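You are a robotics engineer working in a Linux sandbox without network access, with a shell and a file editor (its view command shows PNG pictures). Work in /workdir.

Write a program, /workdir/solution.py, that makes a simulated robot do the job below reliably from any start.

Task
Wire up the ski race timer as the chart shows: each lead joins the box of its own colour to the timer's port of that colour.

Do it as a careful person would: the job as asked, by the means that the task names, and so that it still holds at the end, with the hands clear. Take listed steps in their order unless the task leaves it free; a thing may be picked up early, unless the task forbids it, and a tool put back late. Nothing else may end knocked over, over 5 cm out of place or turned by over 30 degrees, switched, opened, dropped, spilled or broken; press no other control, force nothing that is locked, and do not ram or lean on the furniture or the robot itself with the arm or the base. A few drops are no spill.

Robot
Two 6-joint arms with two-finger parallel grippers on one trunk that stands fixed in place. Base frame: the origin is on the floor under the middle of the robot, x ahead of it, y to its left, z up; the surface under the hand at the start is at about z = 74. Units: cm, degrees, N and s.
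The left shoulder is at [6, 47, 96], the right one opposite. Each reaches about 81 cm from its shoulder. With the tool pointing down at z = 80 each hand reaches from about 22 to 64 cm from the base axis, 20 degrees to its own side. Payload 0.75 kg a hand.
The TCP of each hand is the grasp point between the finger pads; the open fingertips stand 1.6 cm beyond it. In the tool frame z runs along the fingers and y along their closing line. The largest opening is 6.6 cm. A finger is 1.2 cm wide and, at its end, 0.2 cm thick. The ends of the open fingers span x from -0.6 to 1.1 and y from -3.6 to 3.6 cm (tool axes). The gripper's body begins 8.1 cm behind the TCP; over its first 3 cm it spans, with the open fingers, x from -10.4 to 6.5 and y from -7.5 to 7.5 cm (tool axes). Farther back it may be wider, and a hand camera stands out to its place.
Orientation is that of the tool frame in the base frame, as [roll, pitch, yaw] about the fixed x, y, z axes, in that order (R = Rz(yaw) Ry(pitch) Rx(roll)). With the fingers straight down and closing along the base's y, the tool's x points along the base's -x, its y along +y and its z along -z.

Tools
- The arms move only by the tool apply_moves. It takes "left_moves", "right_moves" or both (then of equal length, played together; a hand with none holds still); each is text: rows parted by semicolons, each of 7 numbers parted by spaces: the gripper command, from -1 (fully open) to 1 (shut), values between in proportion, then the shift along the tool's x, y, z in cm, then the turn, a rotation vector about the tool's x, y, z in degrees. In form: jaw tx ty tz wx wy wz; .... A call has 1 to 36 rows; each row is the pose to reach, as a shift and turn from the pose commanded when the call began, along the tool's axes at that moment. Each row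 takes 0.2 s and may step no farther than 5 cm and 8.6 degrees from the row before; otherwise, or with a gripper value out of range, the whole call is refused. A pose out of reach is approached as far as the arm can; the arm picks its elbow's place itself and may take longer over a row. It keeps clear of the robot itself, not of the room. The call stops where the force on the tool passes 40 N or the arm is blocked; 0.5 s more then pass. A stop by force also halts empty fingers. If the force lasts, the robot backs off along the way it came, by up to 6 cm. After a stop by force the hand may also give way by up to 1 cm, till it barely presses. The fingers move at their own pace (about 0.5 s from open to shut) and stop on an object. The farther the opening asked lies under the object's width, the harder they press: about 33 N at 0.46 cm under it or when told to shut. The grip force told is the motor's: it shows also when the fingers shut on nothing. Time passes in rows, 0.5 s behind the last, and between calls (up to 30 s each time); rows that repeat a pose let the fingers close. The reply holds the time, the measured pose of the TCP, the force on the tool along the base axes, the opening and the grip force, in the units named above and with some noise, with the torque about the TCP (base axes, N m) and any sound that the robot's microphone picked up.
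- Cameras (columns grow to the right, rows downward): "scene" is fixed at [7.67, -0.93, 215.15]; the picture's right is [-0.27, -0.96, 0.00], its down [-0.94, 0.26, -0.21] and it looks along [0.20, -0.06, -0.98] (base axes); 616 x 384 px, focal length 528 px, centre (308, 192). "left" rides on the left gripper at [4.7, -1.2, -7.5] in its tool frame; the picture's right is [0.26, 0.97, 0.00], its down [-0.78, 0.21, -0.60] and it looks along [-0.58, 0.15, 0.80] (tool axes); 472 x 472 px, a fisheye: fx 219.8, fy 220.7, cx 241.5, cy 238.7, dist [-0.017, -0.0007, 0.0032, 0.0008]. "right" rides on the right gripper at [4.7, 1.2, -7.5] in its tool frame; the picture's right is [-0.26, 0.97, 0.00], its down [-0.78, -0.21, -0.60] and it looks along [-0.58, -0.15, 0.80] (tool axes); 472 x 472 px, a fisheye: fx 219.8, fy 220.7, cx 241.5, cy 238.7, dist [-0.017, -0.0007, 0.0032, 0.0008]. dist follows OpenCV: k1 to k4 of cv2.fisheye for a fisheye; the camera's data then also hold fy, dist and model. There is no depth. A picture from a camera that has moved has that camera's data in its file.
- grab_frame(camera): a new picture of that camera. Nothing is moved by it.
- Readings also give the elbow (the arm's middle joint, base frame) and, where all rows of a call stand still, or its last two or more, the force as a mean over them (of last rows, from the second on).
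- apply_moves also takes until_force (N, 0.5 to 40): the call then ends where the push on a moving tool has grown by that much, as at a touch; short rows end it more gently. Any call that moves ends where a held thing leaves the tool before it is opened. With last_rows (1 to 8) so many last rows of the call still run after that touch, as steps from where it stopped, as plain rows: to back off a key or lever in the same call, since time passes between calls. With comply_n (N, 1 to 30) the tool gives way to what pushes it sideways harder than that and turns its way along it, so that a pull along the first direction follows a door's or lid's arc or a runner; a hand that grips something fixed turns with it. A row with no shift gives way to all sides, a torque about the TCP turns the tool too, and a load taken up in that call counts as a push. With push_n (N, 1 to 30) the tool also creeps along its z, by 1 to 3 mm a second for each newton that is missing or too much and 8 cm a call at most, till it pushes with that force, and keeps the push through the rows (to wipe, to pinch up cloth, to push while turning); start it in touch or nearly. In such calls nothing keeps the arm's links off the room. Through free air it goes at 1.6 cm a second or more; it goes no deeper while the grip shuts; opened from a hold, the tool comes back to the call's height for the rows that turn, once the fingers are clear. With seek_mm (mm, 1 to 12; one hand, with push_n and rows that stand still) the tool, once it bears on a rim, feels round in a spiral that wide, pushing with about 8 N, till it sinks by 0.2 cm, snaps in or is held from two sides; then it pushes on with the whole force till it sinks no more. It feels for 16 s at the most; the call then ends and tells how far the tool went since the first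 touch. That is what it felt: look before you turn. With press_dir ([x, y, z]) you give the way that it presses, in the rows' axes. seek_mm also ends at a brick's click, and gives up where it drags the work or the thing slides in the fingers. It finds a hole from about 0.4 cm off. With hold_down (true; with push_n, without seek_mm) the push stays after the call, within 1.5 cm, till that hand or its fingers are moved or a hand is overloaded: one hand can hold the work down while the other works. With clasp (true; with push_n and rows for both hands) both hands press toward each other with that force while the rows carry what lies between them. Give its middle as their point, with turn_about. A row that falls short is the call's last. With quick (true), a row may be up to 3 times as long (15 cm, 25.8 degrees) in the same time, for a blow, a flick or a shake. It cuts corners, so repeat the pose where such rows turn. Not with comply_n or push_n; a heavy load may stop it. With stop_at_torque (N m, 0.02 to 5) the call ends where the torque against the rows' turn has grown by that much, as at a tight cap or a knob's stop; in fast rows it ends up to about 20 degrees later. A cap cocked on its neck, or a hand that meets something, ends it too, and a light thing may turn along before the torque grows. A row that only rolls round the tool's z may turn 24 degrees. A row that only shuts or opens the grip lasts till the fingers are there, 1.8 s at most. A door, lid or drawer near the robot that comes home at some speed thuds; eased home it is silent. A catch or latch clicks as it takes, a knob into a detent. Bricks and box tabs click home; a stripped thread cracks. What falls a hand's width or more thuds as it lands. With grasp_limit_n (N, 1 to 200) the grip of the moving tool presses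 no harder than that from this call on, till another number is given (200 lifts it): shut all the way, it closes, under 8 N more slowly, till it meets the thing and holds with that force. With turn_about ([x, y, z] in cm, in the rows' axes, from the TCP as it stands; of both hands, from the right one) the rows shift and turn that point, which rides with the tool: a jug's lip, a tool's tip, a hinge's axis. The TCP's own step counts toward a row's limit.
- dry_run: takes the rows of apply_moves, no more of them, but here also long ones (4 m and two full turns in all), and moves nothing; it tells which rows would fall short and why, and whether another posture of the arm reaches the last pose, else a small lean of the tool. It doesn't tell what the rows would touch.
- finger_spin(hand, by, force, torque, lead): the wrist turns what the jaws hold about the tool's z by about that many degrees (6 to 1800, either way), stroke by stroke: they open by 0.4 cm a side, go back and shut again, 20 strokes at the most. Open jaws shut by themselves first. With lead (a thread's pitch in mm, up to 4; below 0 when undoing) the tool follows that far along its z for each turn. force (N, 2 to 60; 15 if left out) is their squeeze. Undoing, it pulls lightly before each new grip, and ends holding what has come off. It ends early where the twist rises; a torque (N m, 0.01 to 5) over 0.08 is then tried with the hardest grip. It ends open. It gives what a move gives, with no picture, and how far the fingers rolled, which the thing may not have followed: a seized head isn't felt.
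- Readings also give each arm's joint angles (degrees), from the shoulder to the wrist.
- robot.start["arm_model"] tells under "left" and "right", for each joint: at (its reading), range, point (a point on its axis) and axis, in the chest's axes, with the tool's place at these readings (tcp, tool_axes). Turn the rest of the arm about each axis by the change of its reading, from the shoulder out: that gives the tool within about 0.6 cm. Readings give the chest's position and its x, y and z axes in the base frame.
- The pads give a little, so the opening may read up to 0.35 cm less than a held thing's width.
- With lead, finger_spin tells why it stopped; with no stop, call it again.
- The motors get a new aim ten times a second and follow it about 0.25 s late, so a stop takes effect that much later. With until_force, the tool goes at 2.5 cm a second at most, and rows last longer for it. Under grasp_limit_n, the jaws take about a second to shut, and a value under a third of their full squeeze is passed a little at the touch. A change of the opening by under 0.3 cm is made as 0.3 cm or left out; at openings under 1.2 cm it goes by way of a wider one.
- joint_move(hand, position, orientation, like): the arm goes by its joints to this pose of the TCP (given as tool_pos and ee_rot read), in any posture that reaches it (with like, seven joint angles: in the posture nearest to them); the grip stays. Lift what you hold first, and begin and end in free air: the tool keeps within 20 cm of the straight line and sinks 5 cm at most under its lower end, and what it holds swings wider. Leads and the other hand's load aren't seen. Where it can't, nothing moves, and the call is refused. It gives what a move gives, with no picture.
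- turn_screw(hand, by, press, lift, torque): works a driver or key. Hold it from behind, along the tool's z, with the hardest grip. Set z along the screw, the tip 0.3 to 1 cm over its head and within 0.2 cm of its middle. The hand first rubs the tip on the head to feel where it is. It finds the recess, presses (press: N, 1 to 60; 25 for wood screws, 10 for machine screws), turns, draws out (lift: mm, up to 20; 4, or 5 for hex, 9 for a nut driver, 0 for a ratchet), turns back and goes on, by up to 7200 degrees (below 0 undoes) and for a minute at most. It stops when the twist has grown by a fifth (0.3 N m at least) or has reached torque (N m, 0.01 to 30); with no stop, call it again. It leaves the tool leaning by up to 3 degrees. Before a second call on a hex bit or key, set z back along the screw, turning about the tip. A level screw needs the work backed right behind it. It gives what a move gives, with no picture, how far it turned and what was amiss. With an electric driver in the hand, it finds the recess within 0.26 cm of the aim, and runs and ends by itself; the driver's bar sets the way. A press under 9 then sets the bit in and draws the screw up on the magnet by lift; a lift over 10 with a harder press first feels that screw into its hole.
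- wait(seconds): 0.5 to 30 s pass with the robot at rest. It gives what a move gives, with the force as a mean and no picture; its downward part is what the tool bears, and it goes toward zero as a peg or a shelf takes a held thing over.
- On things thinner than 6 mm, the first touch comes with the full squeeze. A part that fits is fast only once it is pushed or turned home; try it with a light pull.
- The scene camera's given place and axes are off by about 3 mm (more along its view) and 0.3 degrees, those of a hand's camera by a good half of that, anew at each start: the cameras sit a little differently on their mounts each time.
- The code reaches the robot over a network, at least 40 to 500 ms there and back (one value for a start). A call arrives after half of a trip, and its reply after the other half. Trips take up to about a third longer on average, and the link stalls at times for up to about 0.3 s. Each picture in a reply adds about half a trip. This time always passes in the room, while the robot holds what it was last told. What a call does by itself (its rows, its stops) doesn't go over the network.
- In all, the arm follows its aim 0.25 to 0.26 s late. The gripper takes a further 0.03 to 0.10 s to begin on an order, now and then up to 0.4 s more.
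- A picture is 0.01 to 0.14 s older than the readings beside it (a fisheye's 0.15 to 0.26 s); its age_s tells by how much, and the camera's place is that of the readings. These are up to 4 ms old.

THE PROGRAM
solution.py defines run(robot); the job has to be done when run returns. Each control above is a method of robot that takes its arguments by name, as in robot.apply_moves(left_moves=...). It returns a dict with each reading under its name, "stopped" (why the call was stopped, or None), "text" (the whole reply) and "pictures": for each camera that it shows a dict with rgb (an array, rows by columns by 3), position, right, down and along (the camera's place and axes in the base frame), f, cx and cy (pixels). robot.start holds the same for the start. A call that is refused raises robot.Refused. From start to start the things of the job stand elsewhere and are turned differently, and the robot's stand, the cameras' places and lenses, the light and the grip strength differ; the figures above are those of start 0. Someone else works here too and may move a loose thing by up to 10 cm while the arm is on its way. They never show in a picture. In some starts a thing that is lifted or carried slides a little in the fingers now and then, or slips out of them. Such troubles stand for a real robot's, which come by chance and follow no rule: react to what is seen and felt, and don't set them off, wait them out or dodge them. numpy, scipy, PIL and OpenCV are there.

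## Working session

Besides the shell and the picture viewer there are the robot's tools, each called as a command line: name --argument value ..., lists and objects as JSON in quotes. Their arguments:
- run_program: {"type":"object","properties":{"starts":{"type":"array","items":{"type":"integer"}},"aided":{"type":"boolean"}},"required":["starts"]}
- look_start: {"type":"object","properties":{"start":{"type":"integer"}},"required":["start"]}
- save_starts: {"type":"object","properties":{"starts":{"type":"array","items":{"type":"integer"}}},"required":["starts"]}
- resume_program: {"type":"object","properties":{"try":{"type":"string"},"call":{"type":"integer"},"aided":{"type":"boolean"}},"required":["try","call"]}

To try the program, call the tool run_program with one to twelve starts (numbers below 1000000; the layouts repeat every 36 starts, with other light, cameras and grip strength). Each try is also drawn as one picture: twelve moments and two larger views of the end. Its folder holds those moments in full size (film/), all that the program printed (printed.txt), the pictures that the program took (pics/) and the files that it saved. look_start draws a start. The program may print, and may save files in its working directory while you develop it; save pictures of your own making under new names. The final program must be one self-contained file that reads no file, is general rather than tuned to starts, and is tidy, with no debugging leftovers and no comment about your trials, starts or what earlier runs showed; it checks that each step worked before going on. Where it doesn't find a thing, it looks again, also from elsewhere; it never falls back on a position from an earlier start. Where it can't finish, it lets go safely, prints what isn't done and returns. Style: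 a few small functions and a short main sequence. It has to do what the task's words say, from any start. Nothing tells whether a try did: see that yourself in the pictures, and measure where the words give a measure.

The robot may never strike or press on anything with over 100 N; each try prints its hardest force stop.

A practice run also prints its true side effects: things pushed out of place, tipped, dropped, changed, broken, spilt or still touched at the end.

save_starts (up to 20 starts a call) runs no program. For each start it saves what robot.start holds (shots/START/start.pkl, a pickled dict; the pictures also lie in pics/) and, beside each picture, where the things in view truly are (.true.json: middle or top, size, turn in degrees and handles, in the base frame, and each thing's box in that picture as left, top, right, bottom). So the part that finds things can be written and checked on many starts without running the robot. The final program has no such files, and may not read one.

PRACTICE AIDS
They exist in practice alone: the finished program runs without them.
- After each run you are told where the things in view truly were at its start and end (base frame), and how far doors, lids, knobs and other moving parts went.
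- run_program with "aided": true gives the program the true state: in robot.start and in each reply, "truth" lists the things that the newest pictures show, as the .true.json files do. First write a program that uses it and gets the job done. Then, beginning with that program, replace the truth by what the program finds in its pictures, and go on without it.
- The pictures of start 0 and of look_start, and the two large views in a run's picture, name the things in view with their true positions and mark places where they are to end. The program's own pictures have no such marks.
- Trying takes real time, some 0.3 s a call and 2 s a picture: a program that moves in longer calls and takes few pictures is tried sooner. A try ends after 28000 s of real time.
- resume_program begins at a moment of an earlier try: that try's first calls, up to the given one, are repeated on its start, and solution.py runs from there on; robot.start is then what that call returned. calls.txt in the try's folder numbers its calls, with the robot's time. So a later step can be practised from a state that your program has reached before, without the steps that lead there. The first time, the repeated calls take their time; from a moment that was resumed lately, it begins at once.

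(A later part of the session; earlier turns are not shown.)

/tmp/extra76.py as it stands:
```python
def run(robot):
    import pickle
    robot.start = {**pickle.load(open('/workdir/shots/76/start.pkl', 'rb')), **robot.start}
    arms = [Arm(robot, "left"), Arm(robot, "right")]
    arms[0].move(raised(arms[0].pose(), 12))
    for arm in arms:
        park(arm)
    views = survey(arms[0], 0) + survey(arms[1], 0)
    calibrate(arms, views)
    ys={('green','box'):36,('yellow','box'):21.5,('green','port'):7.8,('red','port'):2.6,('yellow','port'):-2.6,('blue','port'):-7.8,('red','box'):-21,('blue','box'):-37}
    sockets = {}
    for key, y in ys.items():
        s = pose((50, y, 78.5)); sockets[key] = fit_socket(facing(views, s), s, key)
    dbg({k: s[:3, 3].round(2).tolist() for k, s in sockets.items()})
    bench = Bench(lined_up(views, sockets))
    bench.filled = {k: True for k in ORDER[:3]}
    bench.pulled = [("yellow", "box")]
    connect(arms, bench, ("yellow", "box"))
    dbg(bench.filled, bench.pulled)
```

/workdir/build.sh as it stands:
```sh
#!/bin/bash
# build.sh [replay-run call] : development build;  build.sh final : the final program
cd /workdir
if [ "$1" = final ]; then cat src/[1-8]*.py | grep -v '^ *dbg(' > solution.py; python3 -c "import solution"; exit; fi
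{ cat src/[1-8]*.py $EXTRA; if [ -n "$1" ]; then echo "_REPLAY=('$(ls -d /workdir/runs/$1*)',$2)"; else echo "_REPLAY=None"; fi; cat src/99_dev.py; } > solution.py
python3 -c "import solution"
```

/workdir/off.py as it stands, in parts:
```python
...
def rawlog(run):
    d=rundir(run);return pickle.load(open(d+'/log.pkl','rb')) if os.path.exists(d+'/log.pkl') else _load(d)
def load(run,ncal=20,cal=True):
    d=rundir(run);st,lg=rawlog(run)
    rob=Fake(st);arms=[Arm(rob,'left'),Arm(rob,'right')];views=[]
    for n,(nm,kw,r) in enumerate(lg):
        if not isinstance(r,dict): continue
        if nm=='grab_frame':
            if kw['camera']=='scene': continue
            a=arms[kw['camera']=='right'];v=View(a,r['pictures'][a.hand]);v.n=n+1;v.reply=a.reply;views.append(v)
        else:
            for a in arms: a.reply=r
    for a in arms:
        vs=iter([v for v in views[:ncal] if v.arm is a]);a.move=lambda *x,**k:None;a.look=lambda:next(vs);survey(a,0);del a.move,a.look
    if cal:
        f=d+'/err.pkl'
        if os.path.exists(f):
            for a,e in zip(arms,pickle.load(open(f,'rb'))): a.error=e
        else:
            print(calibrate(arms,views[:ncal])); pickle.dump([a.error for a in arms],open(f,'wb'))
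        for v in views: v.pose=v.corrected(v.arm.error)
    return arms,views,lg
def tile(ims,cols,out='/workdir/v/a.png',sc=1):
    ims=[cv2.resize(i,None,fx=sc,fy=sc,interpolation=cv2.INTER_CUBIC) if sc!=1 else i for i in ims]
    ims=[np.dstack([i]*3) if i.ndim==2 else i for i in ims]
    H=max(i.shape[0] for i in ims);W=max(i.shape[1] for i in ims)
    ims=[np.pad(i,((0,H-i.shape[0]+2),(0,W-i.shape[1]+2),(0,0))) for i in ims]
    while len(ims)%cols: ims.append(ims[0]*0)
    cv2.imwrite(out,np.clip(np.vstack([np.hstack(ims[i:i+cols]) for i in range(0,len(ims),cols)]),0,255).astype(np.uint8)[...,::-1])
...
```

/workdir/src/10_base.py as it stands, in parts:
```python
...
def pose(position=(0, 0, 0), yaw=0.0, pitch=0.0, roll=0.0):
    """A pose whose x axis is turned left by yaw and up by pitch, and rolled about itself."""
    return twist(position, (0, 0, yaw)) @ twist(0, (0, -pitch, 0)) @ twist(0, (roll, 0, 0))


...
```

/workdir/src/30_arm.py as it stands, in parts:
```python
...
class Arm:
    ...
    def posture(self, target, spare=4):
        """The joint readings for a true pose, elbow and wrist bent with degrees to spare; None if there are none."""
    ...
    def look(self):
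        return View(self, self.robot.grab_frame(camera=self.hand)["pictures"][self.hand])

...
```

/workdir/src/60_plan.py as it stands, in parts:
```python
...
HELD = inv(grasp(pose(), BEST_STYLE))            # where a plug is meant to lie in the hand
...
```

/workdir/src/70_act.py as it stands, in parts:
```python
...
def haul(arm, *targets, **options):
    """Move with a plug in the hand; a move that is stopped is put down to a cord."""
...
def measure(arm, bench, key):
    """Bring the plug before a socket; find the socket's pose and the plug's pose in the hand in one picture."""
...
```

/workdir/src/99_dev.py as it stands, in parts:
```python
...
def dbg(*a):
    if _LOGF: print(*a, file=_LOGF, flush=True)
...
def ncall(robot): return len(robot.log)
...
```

resume_program --try "040_start76" --call 578 --aided true

```text
start 76: the program ran to its end; ended at 1539 s after 210 calls; force stops 37, the hardest at 40 N; side effects: none; picture: runs/046_start76/film.png
truly, at the start (base frame, cm): green lead middle [42.6, -16.7, 74.3]; green jack plug middle [37.2, -0.6, 74.7], turned 10.0 degrees; green jack plug middle [42.0, 0.3, 74.7], turned 10.0 degrees; red lead middle [47.9, 23.9, 76.7]; red jack plug middle [38.8, 11.2, 74.7], turned 155.0 degrees; red jack plug middle [43.2, 9.2, 74.7], turned 156.0 degrees; yellow lead middle [27.0, -34.6, 74.3]; yellow jack plug middle [27.1, -17.6, 74.7], turned 171.0 degrees; yellow jack plug middle [31.8, -18.3, 74.7], turned 171.0 degrees; blue lead middle [36.2, 22.6, 74.3]; blue jack plug middle [26.4, 8.7, 74.7], turned -27.0 degrees; blue jack plug middle [30.7, 6.5, 74.7], turned -27.0 degrees
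truly, at the end (base frame, cm): green lead middle [42.0, -13.5, 74.3]; green jack plug middle [37.2, 0.7, 74.8], turned -4.0 degrees; green jack plug middle [39.3, 4.5, 74.8], turned 14.0 degrees; red lead middle [48.0, 23.8, 76.9]; red jack plug middle [39.0, 11.1, 74.8], turned 160.0 degrees; red jack plug middle [44.2, 8.8, 74.8], turned 147.0 degrees; yellow lead middle [42.3, 4.9, 77.4]; yellow jack plug middle [48.5, -2.6, 78.5], turned 89.0 degrees; yellow jack plug middle [48.5, 21.5, 78.5], turned -90.0 degrees; blue lead middle [37.1, -21.1, 76.0]; blue jack plug middle [48.5, -7.8, 78.5], turned 90.0 degrees; blue jack plug middle [48.5, -37.0, 78.5], turned -93.0 degrees
Not yet in the yellow box: something is in the way in the yellow box.
```

```bash
cd /workdir && cp old/final2.py solution.py; cut -c1-200 $(ls -d runs/*start76 | tail -1)/dbg.txt | grep -v -E 'descend|near|sweep|touch|relaxed|  down|trail|call ' | head -80
```

```text
quality 0.6320156910078455
{('green', 'box'): [49.18, 35.91, 78.45], ('yellow', 'box'): [49.14, 21.39, 78.49], ('green', 'port'): [49.09, 7.68, 78.48], ('red', 'port'): [49.06, 2.46, 78.5], ('yellow', 'port'): [49.05, -2.73, 78
## ('yellow', 'box') 51 [(0.81, 32.1, -3.4, 10), (0.38, 48.1, -4.6, -80), (0.36, 47.9, -1.2, 100), (0.31, 33.1, -1.8, 120)] ['left']
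  plan left yellow [32.1 -3.4] (30, 0, 0) None 
  close look 53 1.15 0.47 [32.1  -3.4  74.72] [32.39 -3.18 74.72] 10 4 pitch -3.1
   width 1.33 60
   tail first 35
  unhook 61 -1.0 [True, True, True, True]
  measure 66 0.38 held [-0.5   0.1   0.07] [ 0.1   7.48 -1.5 ] socket [ 0.    0.02 -0.1 ] q [ 45.13  18.23 117.82 -24.43  33.47  63.45]
  measure 84 0.39 held [-0.53  0.08  0.14] [ 0.   10.18 -0.02] socket [ 0.   -0.01  0.  ] q [ 45.26  19.82 117.55 -24.54  32.82  63.58]
   push 94 8 [1.35 0.05 0.17] [-0.54 -0.42  0.51] [-4.3, 0.7, 1.0] 1.33 None
   push 95 9 [1.73 0.05 0.1 ] [-0.47  0.07  0.57] [-11.0, 2.9, 5.0] 1.33 None
   push 96 13 [1.92 0.06 0.09] [-0.7  -0.03  1.07] [-22.7, 3.6, 9.9] 1.33 None
   push 97 17 [2.32 0.07 0.19] [-0.62 -0.33  0.43] [-16.4, -1.2, 2.7] 1.33 None
   push 98 21 [2.61 0.05 0.09] [-0.32  0.16  0.19] [-25.2, 0.9, 2.6] 1.33 None
   push 99 25 [2.7  0.08 0.11] [-1.01  0.06  1.01] [-7.0, 2.9, 7.3] 1.33 None
   push 100 29 [2.73 0.07 0.1 ] [-0.48  0.16  0.56] [-4.6, 2.6, 7.2] 1.33 None
   push 101 33 [2.78 0.07 0.1 ] [-0.63  0.16  0.63] [-3.3, 2.1, 5.1] 1.33 None
   push 102 37 [2.8  0.05 0.08] [-0.33  0.26  0.39] [-5.7, 2.8, 6.2] 1.33 None
   push 103 41 [2.83 0.05 0.1 ] [-0.4   0.06  0.52] [-6.5, 3.4, 6.5] 1.33 None
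  seated 108 0.38 2.75 [-1.75 -0.03 -0.  ] [ 0.   -0.12  0.13]
   push 114 8 [ 2.79  0.03 -0.1 ] [0.09 0.18 0.38] [-19.7, 4.9, 11.1] 1.33 None
   push 115 12 [ 2.8   0.04 -0.11] [0.09 0.18 0.58] [-23.2, 2.8, 8.6] 1.33 None
   push 116 16 [ 2.83  0.05 -0.14] [0.18 0.27 0.32] [-26.7, 1.4, 8.9] 1.33 None
   push 117 20 [ 2.93  0.05 -0.13] [-0.17  0.08  0.53] [-26.9, 3.0, 5.5] 1.33 None
   push 118 24 [ 3.14  0.08 -0.09] [-0.34  0.28  0.93] [-31.6, 1.0, 2.8] 1.33 None
   push 119 28 [ 3.44  0.06 -0.05] [-0.26 -0.02  0.68] [-33.2, 2.9, 3.2] 1.33 None
   push 120 32 [3.61 0.04 0.  ] [-0.26  0.07  0.58] [-2.2, 0.2, 3.4] 1.33 None
  seated 125 0.43 2.67 [-1.83 -0.01  0.  ] [ 0.   -0.05  0.03]
   push 131 8 [ 2.68 -0.   -0.1 ] [0.09 0.15 0.38] [-16.6, 5.0, 6.9] 1.33 None
   push 132 12 [ 2.71  0.01 -0.13] [0.18 0.25 0.53] [-20.4, 2.9, 5.7] 1.33 None
   push 133 16 [ 2.77  0.   -0.15] [0.26 0.15 0.18] [-24.4, 3.7, 10.8] 1.33 None
   push 134 20 [ 2.81  0.01 -0.13] [0.09 0.15 0.38] [-28.5, 6.1, 4.1] 1.33 None
   push 135 24 [ 2.91  0.03 -0.15] [0.   0.25 0.63] [-35.7, 6.0, 5.2] 1.33 None
   push 136 28 [ 3.18 -0.   -0.14] [ 0.17 -0.15  0.23] [-33.7, 0.8, 4.4] 1.33 None
   push 137 32 [ 3.29  0.03 -0.12] [0.35 0.14 0.23] [-1.8, 1.9, 3.1] 1.33 None
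   push 138 36 [ 3.32  0.02 -0.12] [0.35 0.14 0.13] [-1.5, 1.6, 3.7] 1.33 None
   push 139 40 [ 3.52  0.02 -0.14] [0.09 0.24 0.18] [-37.2, 3.2, 3.8] 1.33 None
   push 140 41 [ 3.56  0.03 -0.12] [0.17 0.24 0.33] [-2.5, 1.5, 3.7] 1.33 None
  seated 145 0.43 2.7 [-1.8 -0.   0. ] [-0.   -0.04 -0.02]
   pull 151 8 [ 2.65  0.05 -0.08] [0.17 0.06 0.08] [3.7, 1.2, 7.6] 1.33 None
   pull 152 12 [ 2.61  0.05 -0.07] [ 0.35 -0.04  0.28] [7.2, 3.5, 6.7] 1.33 None
   pull 153 16 [ 2.58  0.05 -0.05] [ 0.34 -0.24  0.19] [11.4, 2.7, 7.8] 1.33 None
   pull 154 20 [ 2.5   0.   -0.07] [ 0.52  0.05 -0.22] [16.8, 2.2, 7.8] 1.33 None
   pull 155 24 [ 2.41  0.03 -0.06] [ 0.35 -0.14 -0.01] [20.9, 1.0, 8.4] 1.33 None
   pull 156 28 [ 2.28  0.04 -0.09] [ 0.52 -0.04 -0.02] [22.1, 4.1, 10.4] 1.33 None
   pull 157 32 [ 1.95  0.02 -0.19] [0.61 0.26 0.03] [23.2, 1.2, 6.9] 1.33 None
   pull 158 33 [ 1.48  0.01 -0.42] [ 0.71  0.36 -0.22] [23.2, 0.6, 7.0] 1.33 None
   pull 159 34 [ 0.98 -0.07 -0.54] [ 0.97  0.55 -0.57] [22.4, 5.3, 8.0] 1.33 None
  TROUBLE something is in the way in the yellow box 166
## ('yellow', 'box') 172 [(0.87, 32.7, -2.6, 0), (0.37, 48.1, -2.2, 70), (0.35, 28.9, -3.0, -170), (0.3, 37.1, -4.0, -20)] ['left']
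  plan left yellow [32.7 -2.6] (30, 0, 0) None 
  close look 174 1.41 0.44 [32.7  -2.6  74.72] [33.29 -2.5  74.83] 0 -4 pitch 3.4
   width 1.33 181
   tail first 35
  unhook 182 -1.0 [True, True, True, True]
  measure 187 0.34 held [-0.4   0.09  0.53] [ 0.    0.49 -0.97] socket [ 0.    0.02 -0.01] q [ 45.2   18.46 117.72 -23.84  33.51  63.23]
   push 197 8 [1.13 0.07 0.07] [-0.05 -0.35  0.33] [-5.0, 0.3, 0.6] 1.31 None
   push 198 12 [1.49 0.06 0.04] [ 0.12 -0.26  0.03] [-9.8, 1.1, 0.6] 1.31 None
   push 199 16 [1.82 0.08 0.03] [-0.14 -0.07  0.08] [-16.7, 1.8, -1.5] 1.31 None
   push 200 20 [2.29 0.   0.02] [ 0.11 -0.17  0.03] [-22.0, 3.2, -0.5] 1.31 None
   push 201 24 [2.87 0.05 0.06] [-0.06 -0.18  0.13] [-21.1, -0.8, -1.3] 1.31 None
   push 202 25 [ 3.27  0.05 -0.01] [0.02 0.02 0.08] [-26.3, 2.1, 1.5] 1.31 snap
   push 203 29 [3.74 0.03 0.22] [ 0.1  -0.29 -0.07] [-32.9, 1.6, 3.1] 1.33 None
  seated 208 0.39 3.02 [-1.48  0.    0.  ] [-0.   -0.07 -0.02]
{('yellow', 'port'): True, ('blue', 'port'): True, ('blue', 'box'): True, ('yellow', 'box'): True} [('yellow', 'box'), ('yellow', 'box')]
real time 962 calls 210
```

```bash
cd /workdir && python3 - <<'EOF'
exec(open('off.py').read())
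st,lg=rawlog('046')
ims=[]
for n in (53,66,84,108,174,187,208):
    p=list(lg[n-1][2]['pictures'].values())[0]['rgb'][::-1,::-1]
    im=(255*(p/255.)**.75).astype(np.uint8)[140:400,106:366];im=cv2.resize(im,None,fx=1.5,fy=1.5,interpolation=cv2.INTER_CUBIC);cv2.putText(im,str(n),(5,20),0,.7,(255,255,255),2);ims.append(im)
tile(ims,4)
EOF
```

```text
(no output)
```

View /workdir/v/a.png

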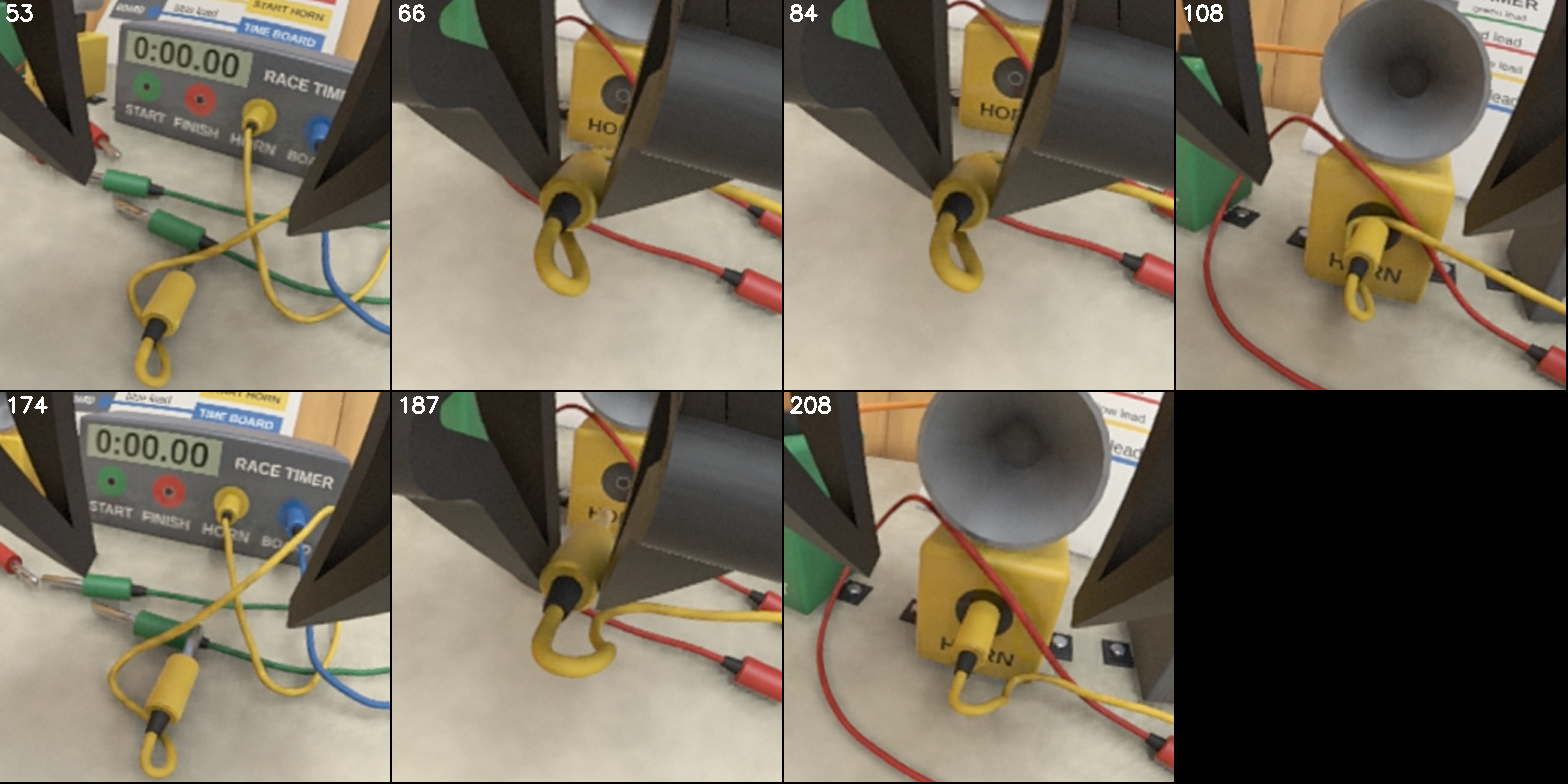

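```bash
cd /workdir && cp /tmp/extra76.py /tmp/extra76b.py && cat >> /tmp/extra76b.py <<'EOF'
def unhook(arm, bench, socket, anchor):
    place, side = (bench.front - 16, socket[1, 3], bench.height + 12), np.sign(anchor[1, 3] - socket[1, 3])
    arm.look()
    for yaw, pitch in ((55, -45), (110, -45), (110, 20), (55, 20), (0, 20)):
        haul(arm, pose(place, side * yaw, pitch) @ inv(HELD), step=2.4)
        arm.look(); dbg("stage", yaw, pitch, ncall(arm.robot))
    measure(arm, bench, ("yellow", "box"))
    for yaw, pitch in ((55, -60), (125, -60), (125, 35), (55, 35), (0, 35)):
        tool = pose(place, side * yaw, pitch) @ inv(HELD)
        if arm.posture(tool) is None: dbg("no reach", yaw, pitch); continue
        haul(arm, tool, step=2.4)
        arm.look(); dbg("stage", yaw, pitch, ncall(arm.robot))
    measure(arm, bench, ("yellow", "box"))
    arm.robot.wait(seconds=0.5)
    raise KeyboardInterrupt
def withdraw(arm, bench): raise SystemExit
EOF
EXTRA=/tmp/extra76b.py ./build.sh
```

```text
(no output)
```

resume_program --try "040_start76" --call 578

```text
start 76: the program ran to its end; ended at 1297 s after 87 calls; force stops 0; side effects: timer yellow lead b is still touched; picture: runs/047_start76/film.png
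truly, at the start (base frame, cm): green lead middle [42.6, -16.7, 74.3]; green jack plug middle [37.2, -0.6, 74.7], turned 10.0 degrees; green jack plug middle [42.0, 0.3, 74.7], turned 10.0 degrees; red lead middle [47.9, 23.9, 76.7]; red jack plug middle [38.8, 11.2, 74.7], turned 155.0 degrees; red jack plug middle [43.2, 9.2, 74.7], turned 156.0 degrees; yellow lead middle [27.0, -34.6, 74.3]; yellow jack plug middle [27.1, -17.6, 74.7], turned 171.0 degrees; yellow jack plug middle [31.8, -18.3, 74.7], turned 171.0 degrees; blue lead middle [36.2, 22.6, 74.3]; blue jack plug middle [26.4, 8.7, 74.7], turned -27.0 degrees; blue jack plug middle [30.7, 6.5, 74.7], turned -27.0 degrees
truly, at the end (base frame, cm): green lead middle [42.0, -13.9, 74.3]; green jack plug middle [37.0, -0.2, 74.8], turned -4.0 degrees; green jack plug middle [39.3, 4.5, 74.8], turned 14.0 degrees; red lead middle [47.9, 24.0, 76.8]; red jack plug middle [39.0, 11.1, 74.8], turned 160.0 degrees; red jack plug middle [43.9, 9.2, 74.8], turned 153.0 degrees; yellow lead middle [38.6, 4.1, 77.9]; yellow jack plug middle [48.5, -2.6, 78.5], turned 89.0 degrees; yellow jack plug middle [38.6, 21.8, 79.8], turned -97.0 degrees; blue lead middle [37.1, -21.1, 76.0]; blue jack plug middle [48.5, -7.8, 78.5], turned 90.0 degrees; blue jack plug middle [48.5, -37.0, 78.5], turned -92.0 degrees; wiring chart middle [76.0, 11.6, 87.3], turned -102.0 degrees
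```

```bash
cd /workdir && cp old/final2.py solution.py; cat > w38.py <<'EOF'
import sys
exec(open('off.py').read())
st,lg=rawlog(sys.argv[1])
ims=[]
for n,(nm,kw,r) in enumerate(lg,1):
    if nm!='grab_frame' or n<int(sys.argv[2]): continue
    p=list(r['pictures'].values())[0]['rgb'][::-1,::-1]
    im=(255*(p/255.)**.7).astype(np.uint8)[150:410,106:366];im=cv2.resize(im,None,fx=1.3,fy=1.3,interpolation=cv2.INTER_CUBIC);cv2.putText(im,str(n),(5,20),0,.7,(255,255,255),2);ims.append(im)
tile(ims[:15],5)
EOF
R=$(basename $(ls -d runs/*start76 | tail -1)); cut -c1-200 runs/$R/dbg.txt | grep -E 'stage|reach|measure|TROUBLE|stopped|Error'; python3 w38.py $R 52
```

```text
stage 55 -45 64
stage 110 -45 66
stage 110 20 68
stage 55 20 70
stage 0 20 73
  measure 75 0.39 held [-0.43  0.04  0.  ] [ 0.09  8.49 -1.23] socket [ 0.  0. -0.] q [ 45.04  18.61 117.38 -23.68  33.2   62.92]
stage 55 -60 77
stage 125 -60 79
stage 125 35 81
no reach 55 35
stage 0 35 84
  measure 86 0.39 held [-0.31  0.09 -0.14] [ 0.17 10.54 -1.85] socket [ 0.    0.07 -0.11] q [ 45.06  19.03 117.62 -24.07  33.25  63.3 ]
```

View /workdir/v/a.png

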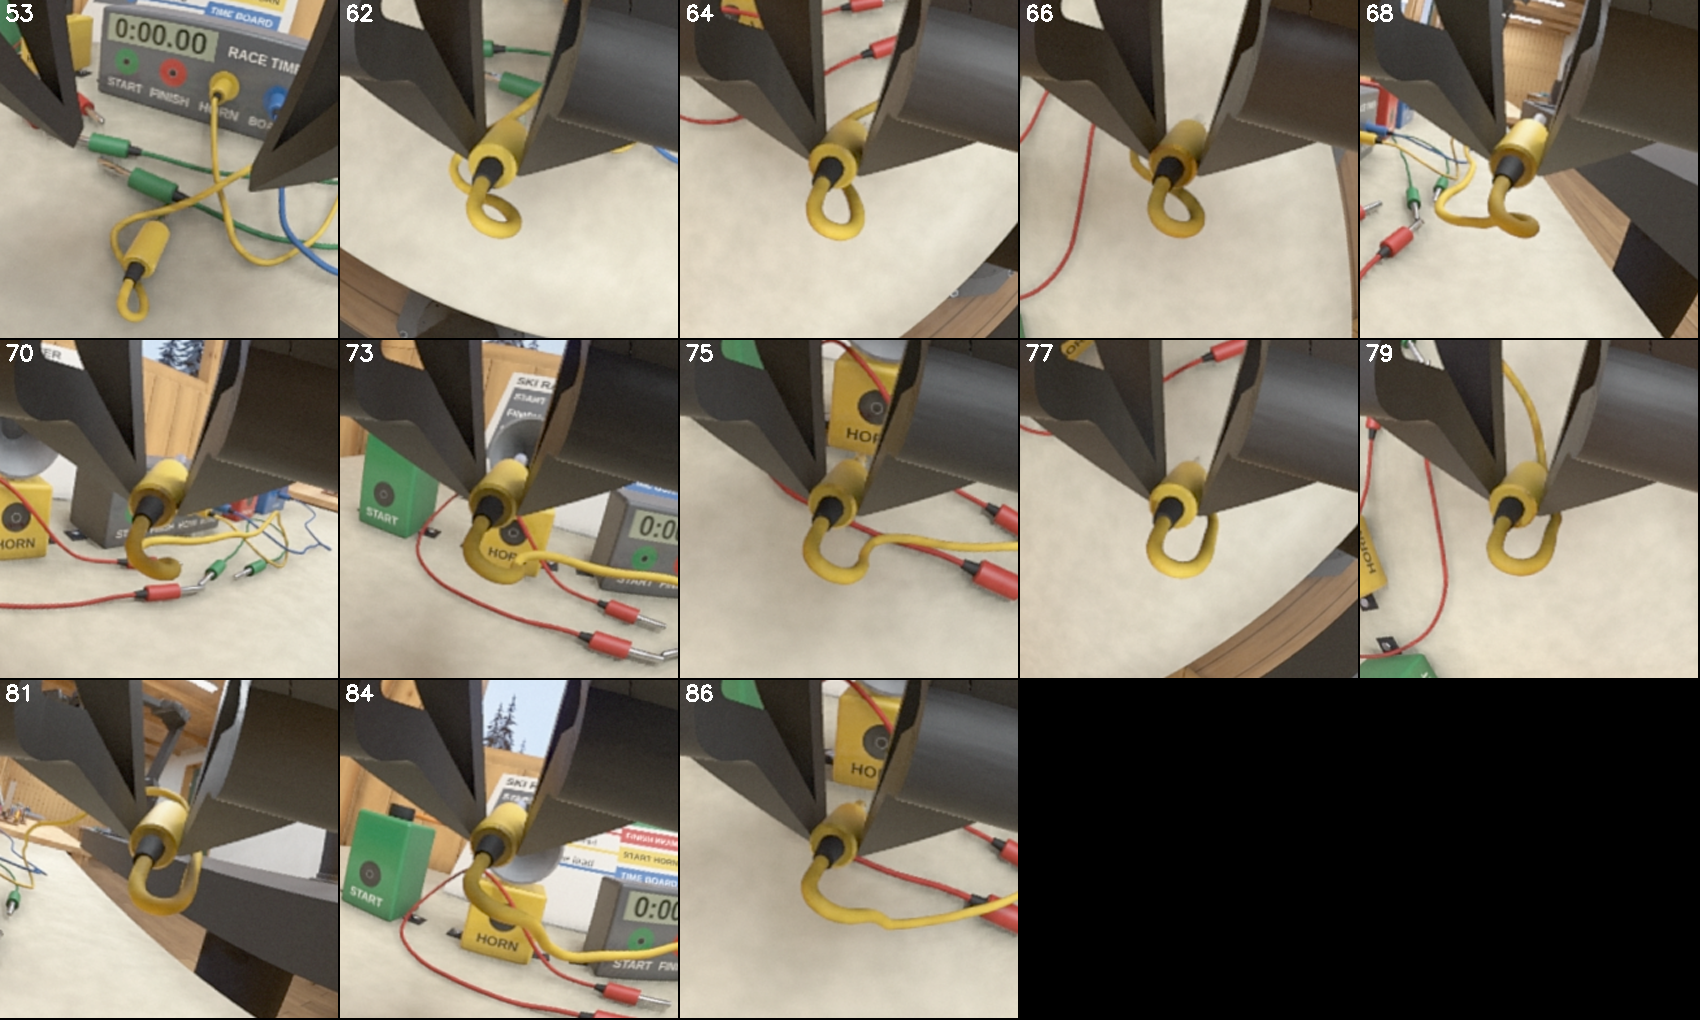

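```bash
cd /workdir && md5sum solution.py old/final2.py && diff -r old/src13 src; wc -l src/*.py
```

```text
2f16fb7c2a0fad4e1abc3cdc0dbdc4f7  solution.py
2f16fb7c2a0fad4e1abc3cdc0dbdc4f7  old/final2.py
diff -r old/src13/50_find.py src/50_find.py
20a21,26
> def occupied(view, socket, colour):
>     """Whether a plug's body hides the hole of a socket."""
>     hole = apply(socket, grid(0, *[np.linspace(-0.2, 0.2, 5)] * 2))
>     return view.sample(view.tints, hole)[..., COLOURS.index(colour)].mean() > 0.6
> 
> 
diff -r old/src13/70_act.py src/70_act.py
49,50c49,53
<     """Bring the hand over a place on the table, and return its view with a map made from it."""
<     arm.move(raised(grasp(place, style), 13), raised(grasp(place, style), 7))
---
>     """Bring the open hand over a place on the table, clear of the boxes; return its view and a map made from it."""
>     tool = grasp(place, style)
>     tips = apply(inv(bench.row) @ tool, [(0, 3.6, 1.6), (0, -3.6, 1.6)])
>     tool = twist((-max(tips[:, 0].max() + 2.5, 0), 0, 0)) @ tool
>     arm.move(raised(tool, 13), raised(tool, 7))
159a163,165
>     if occupied(view, seen, key[0]):
>         bench.filled[key] = False
>         raise Trouble("there seems to be a plug in it already")
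232,234c238,242
<     if fit < 0.2 or gap < -0.8:
<         raise Trouble(f"there is no plug in the {key[0]} {key[1]}")
<     return plug, gap
---
>     if fit > 0.2 and gap > -0.3:
>         return plug, gap
>     if occupied(view, socket, key[0]):           # a cord spoils the fit: assume a gap that calls for one more push
>         return socket @ pose((-HALF - 0.15, 0, 0)), 0.15
>     raise Trouble(f"there is no plug in the {key[0]} {key[1]}")
255c263
<         if attempt != 2 or bench.pulled.count(key) > 1:
---
>         if attempt != 2 or bench.pulled.count(key) > 2:
262a271,278
> def unhook(arm, bench, socket, anchor):
>     """Swing a held plug's pin down and out from under the cord that leads to an anchor, and back over that cord."""
>     place, side = (bench.front - 16, socket[1, 3], bench.height + 12), np.sign(anchor[1, 3] - socket[1, 3])
>     way = [pose(place, side * yaw, pitch) @ inv(HELD) for yaw, pitch in ((55, -45), (110, -45), (110, 20), (0, 20))]
>     dbg("  unhook", ncall(arm.robot), side, [arm.posture(tool) is not None for tool in way])
>     haul(arm, *[tool for tool in way if arm.posture(tool) is not None], step=2.4)
> 
> 
263a280,281
>     if key in bench.pulled and bench.anchors(key[0]):
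>         unhook(arm, bench, bench.sockets[key], *bench.anchors(key[0]))
284c302
<     """Let go of whatever is between the fingers, and go up and away."""
---
>     """Let go of whatever is between the fingers, go straight up, so that a cord slips off them, and away."""
291c309,310
<             arm.move(back, raised(back, 15 - (back[2, 3] - bench.height)), learn=False)
---
>             tops = [raised(back, bench.height + top - back[2, 3]) for top in (15, 20, 25)]
>             arm.move(back, *itertools.takewhile(lambda top: arm.posture(top, 0) is not None, tops), learn=False)
diff -r old/src13/80_main.py src/80_main.py
57c57
<     """Look whether a plug is still home; if it is not, push it home or lay it down before its socket."""
---
>     """Look whether a socket has its plug; if that is not home, push it home or lay it down before the socket."""
63c63
<         secure(arm, bench, key, socket, bench.filled[key])
---
>         secure(arm, bench, key, socket, bench.filled.get(key))
94c94
<         for key in list(bench.filled):
---
>         for key in ORDER:
   98 src/10_base.py
   75 src/20_view.py
  163 src/30_arm.py
   71 src/40_cal.py
  134 src/50_find.py
  262 src/60_plan.py
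  312 src/70_act.py
   99 src/80_main.py
   57 src/99_dev.py
 1271 total
```

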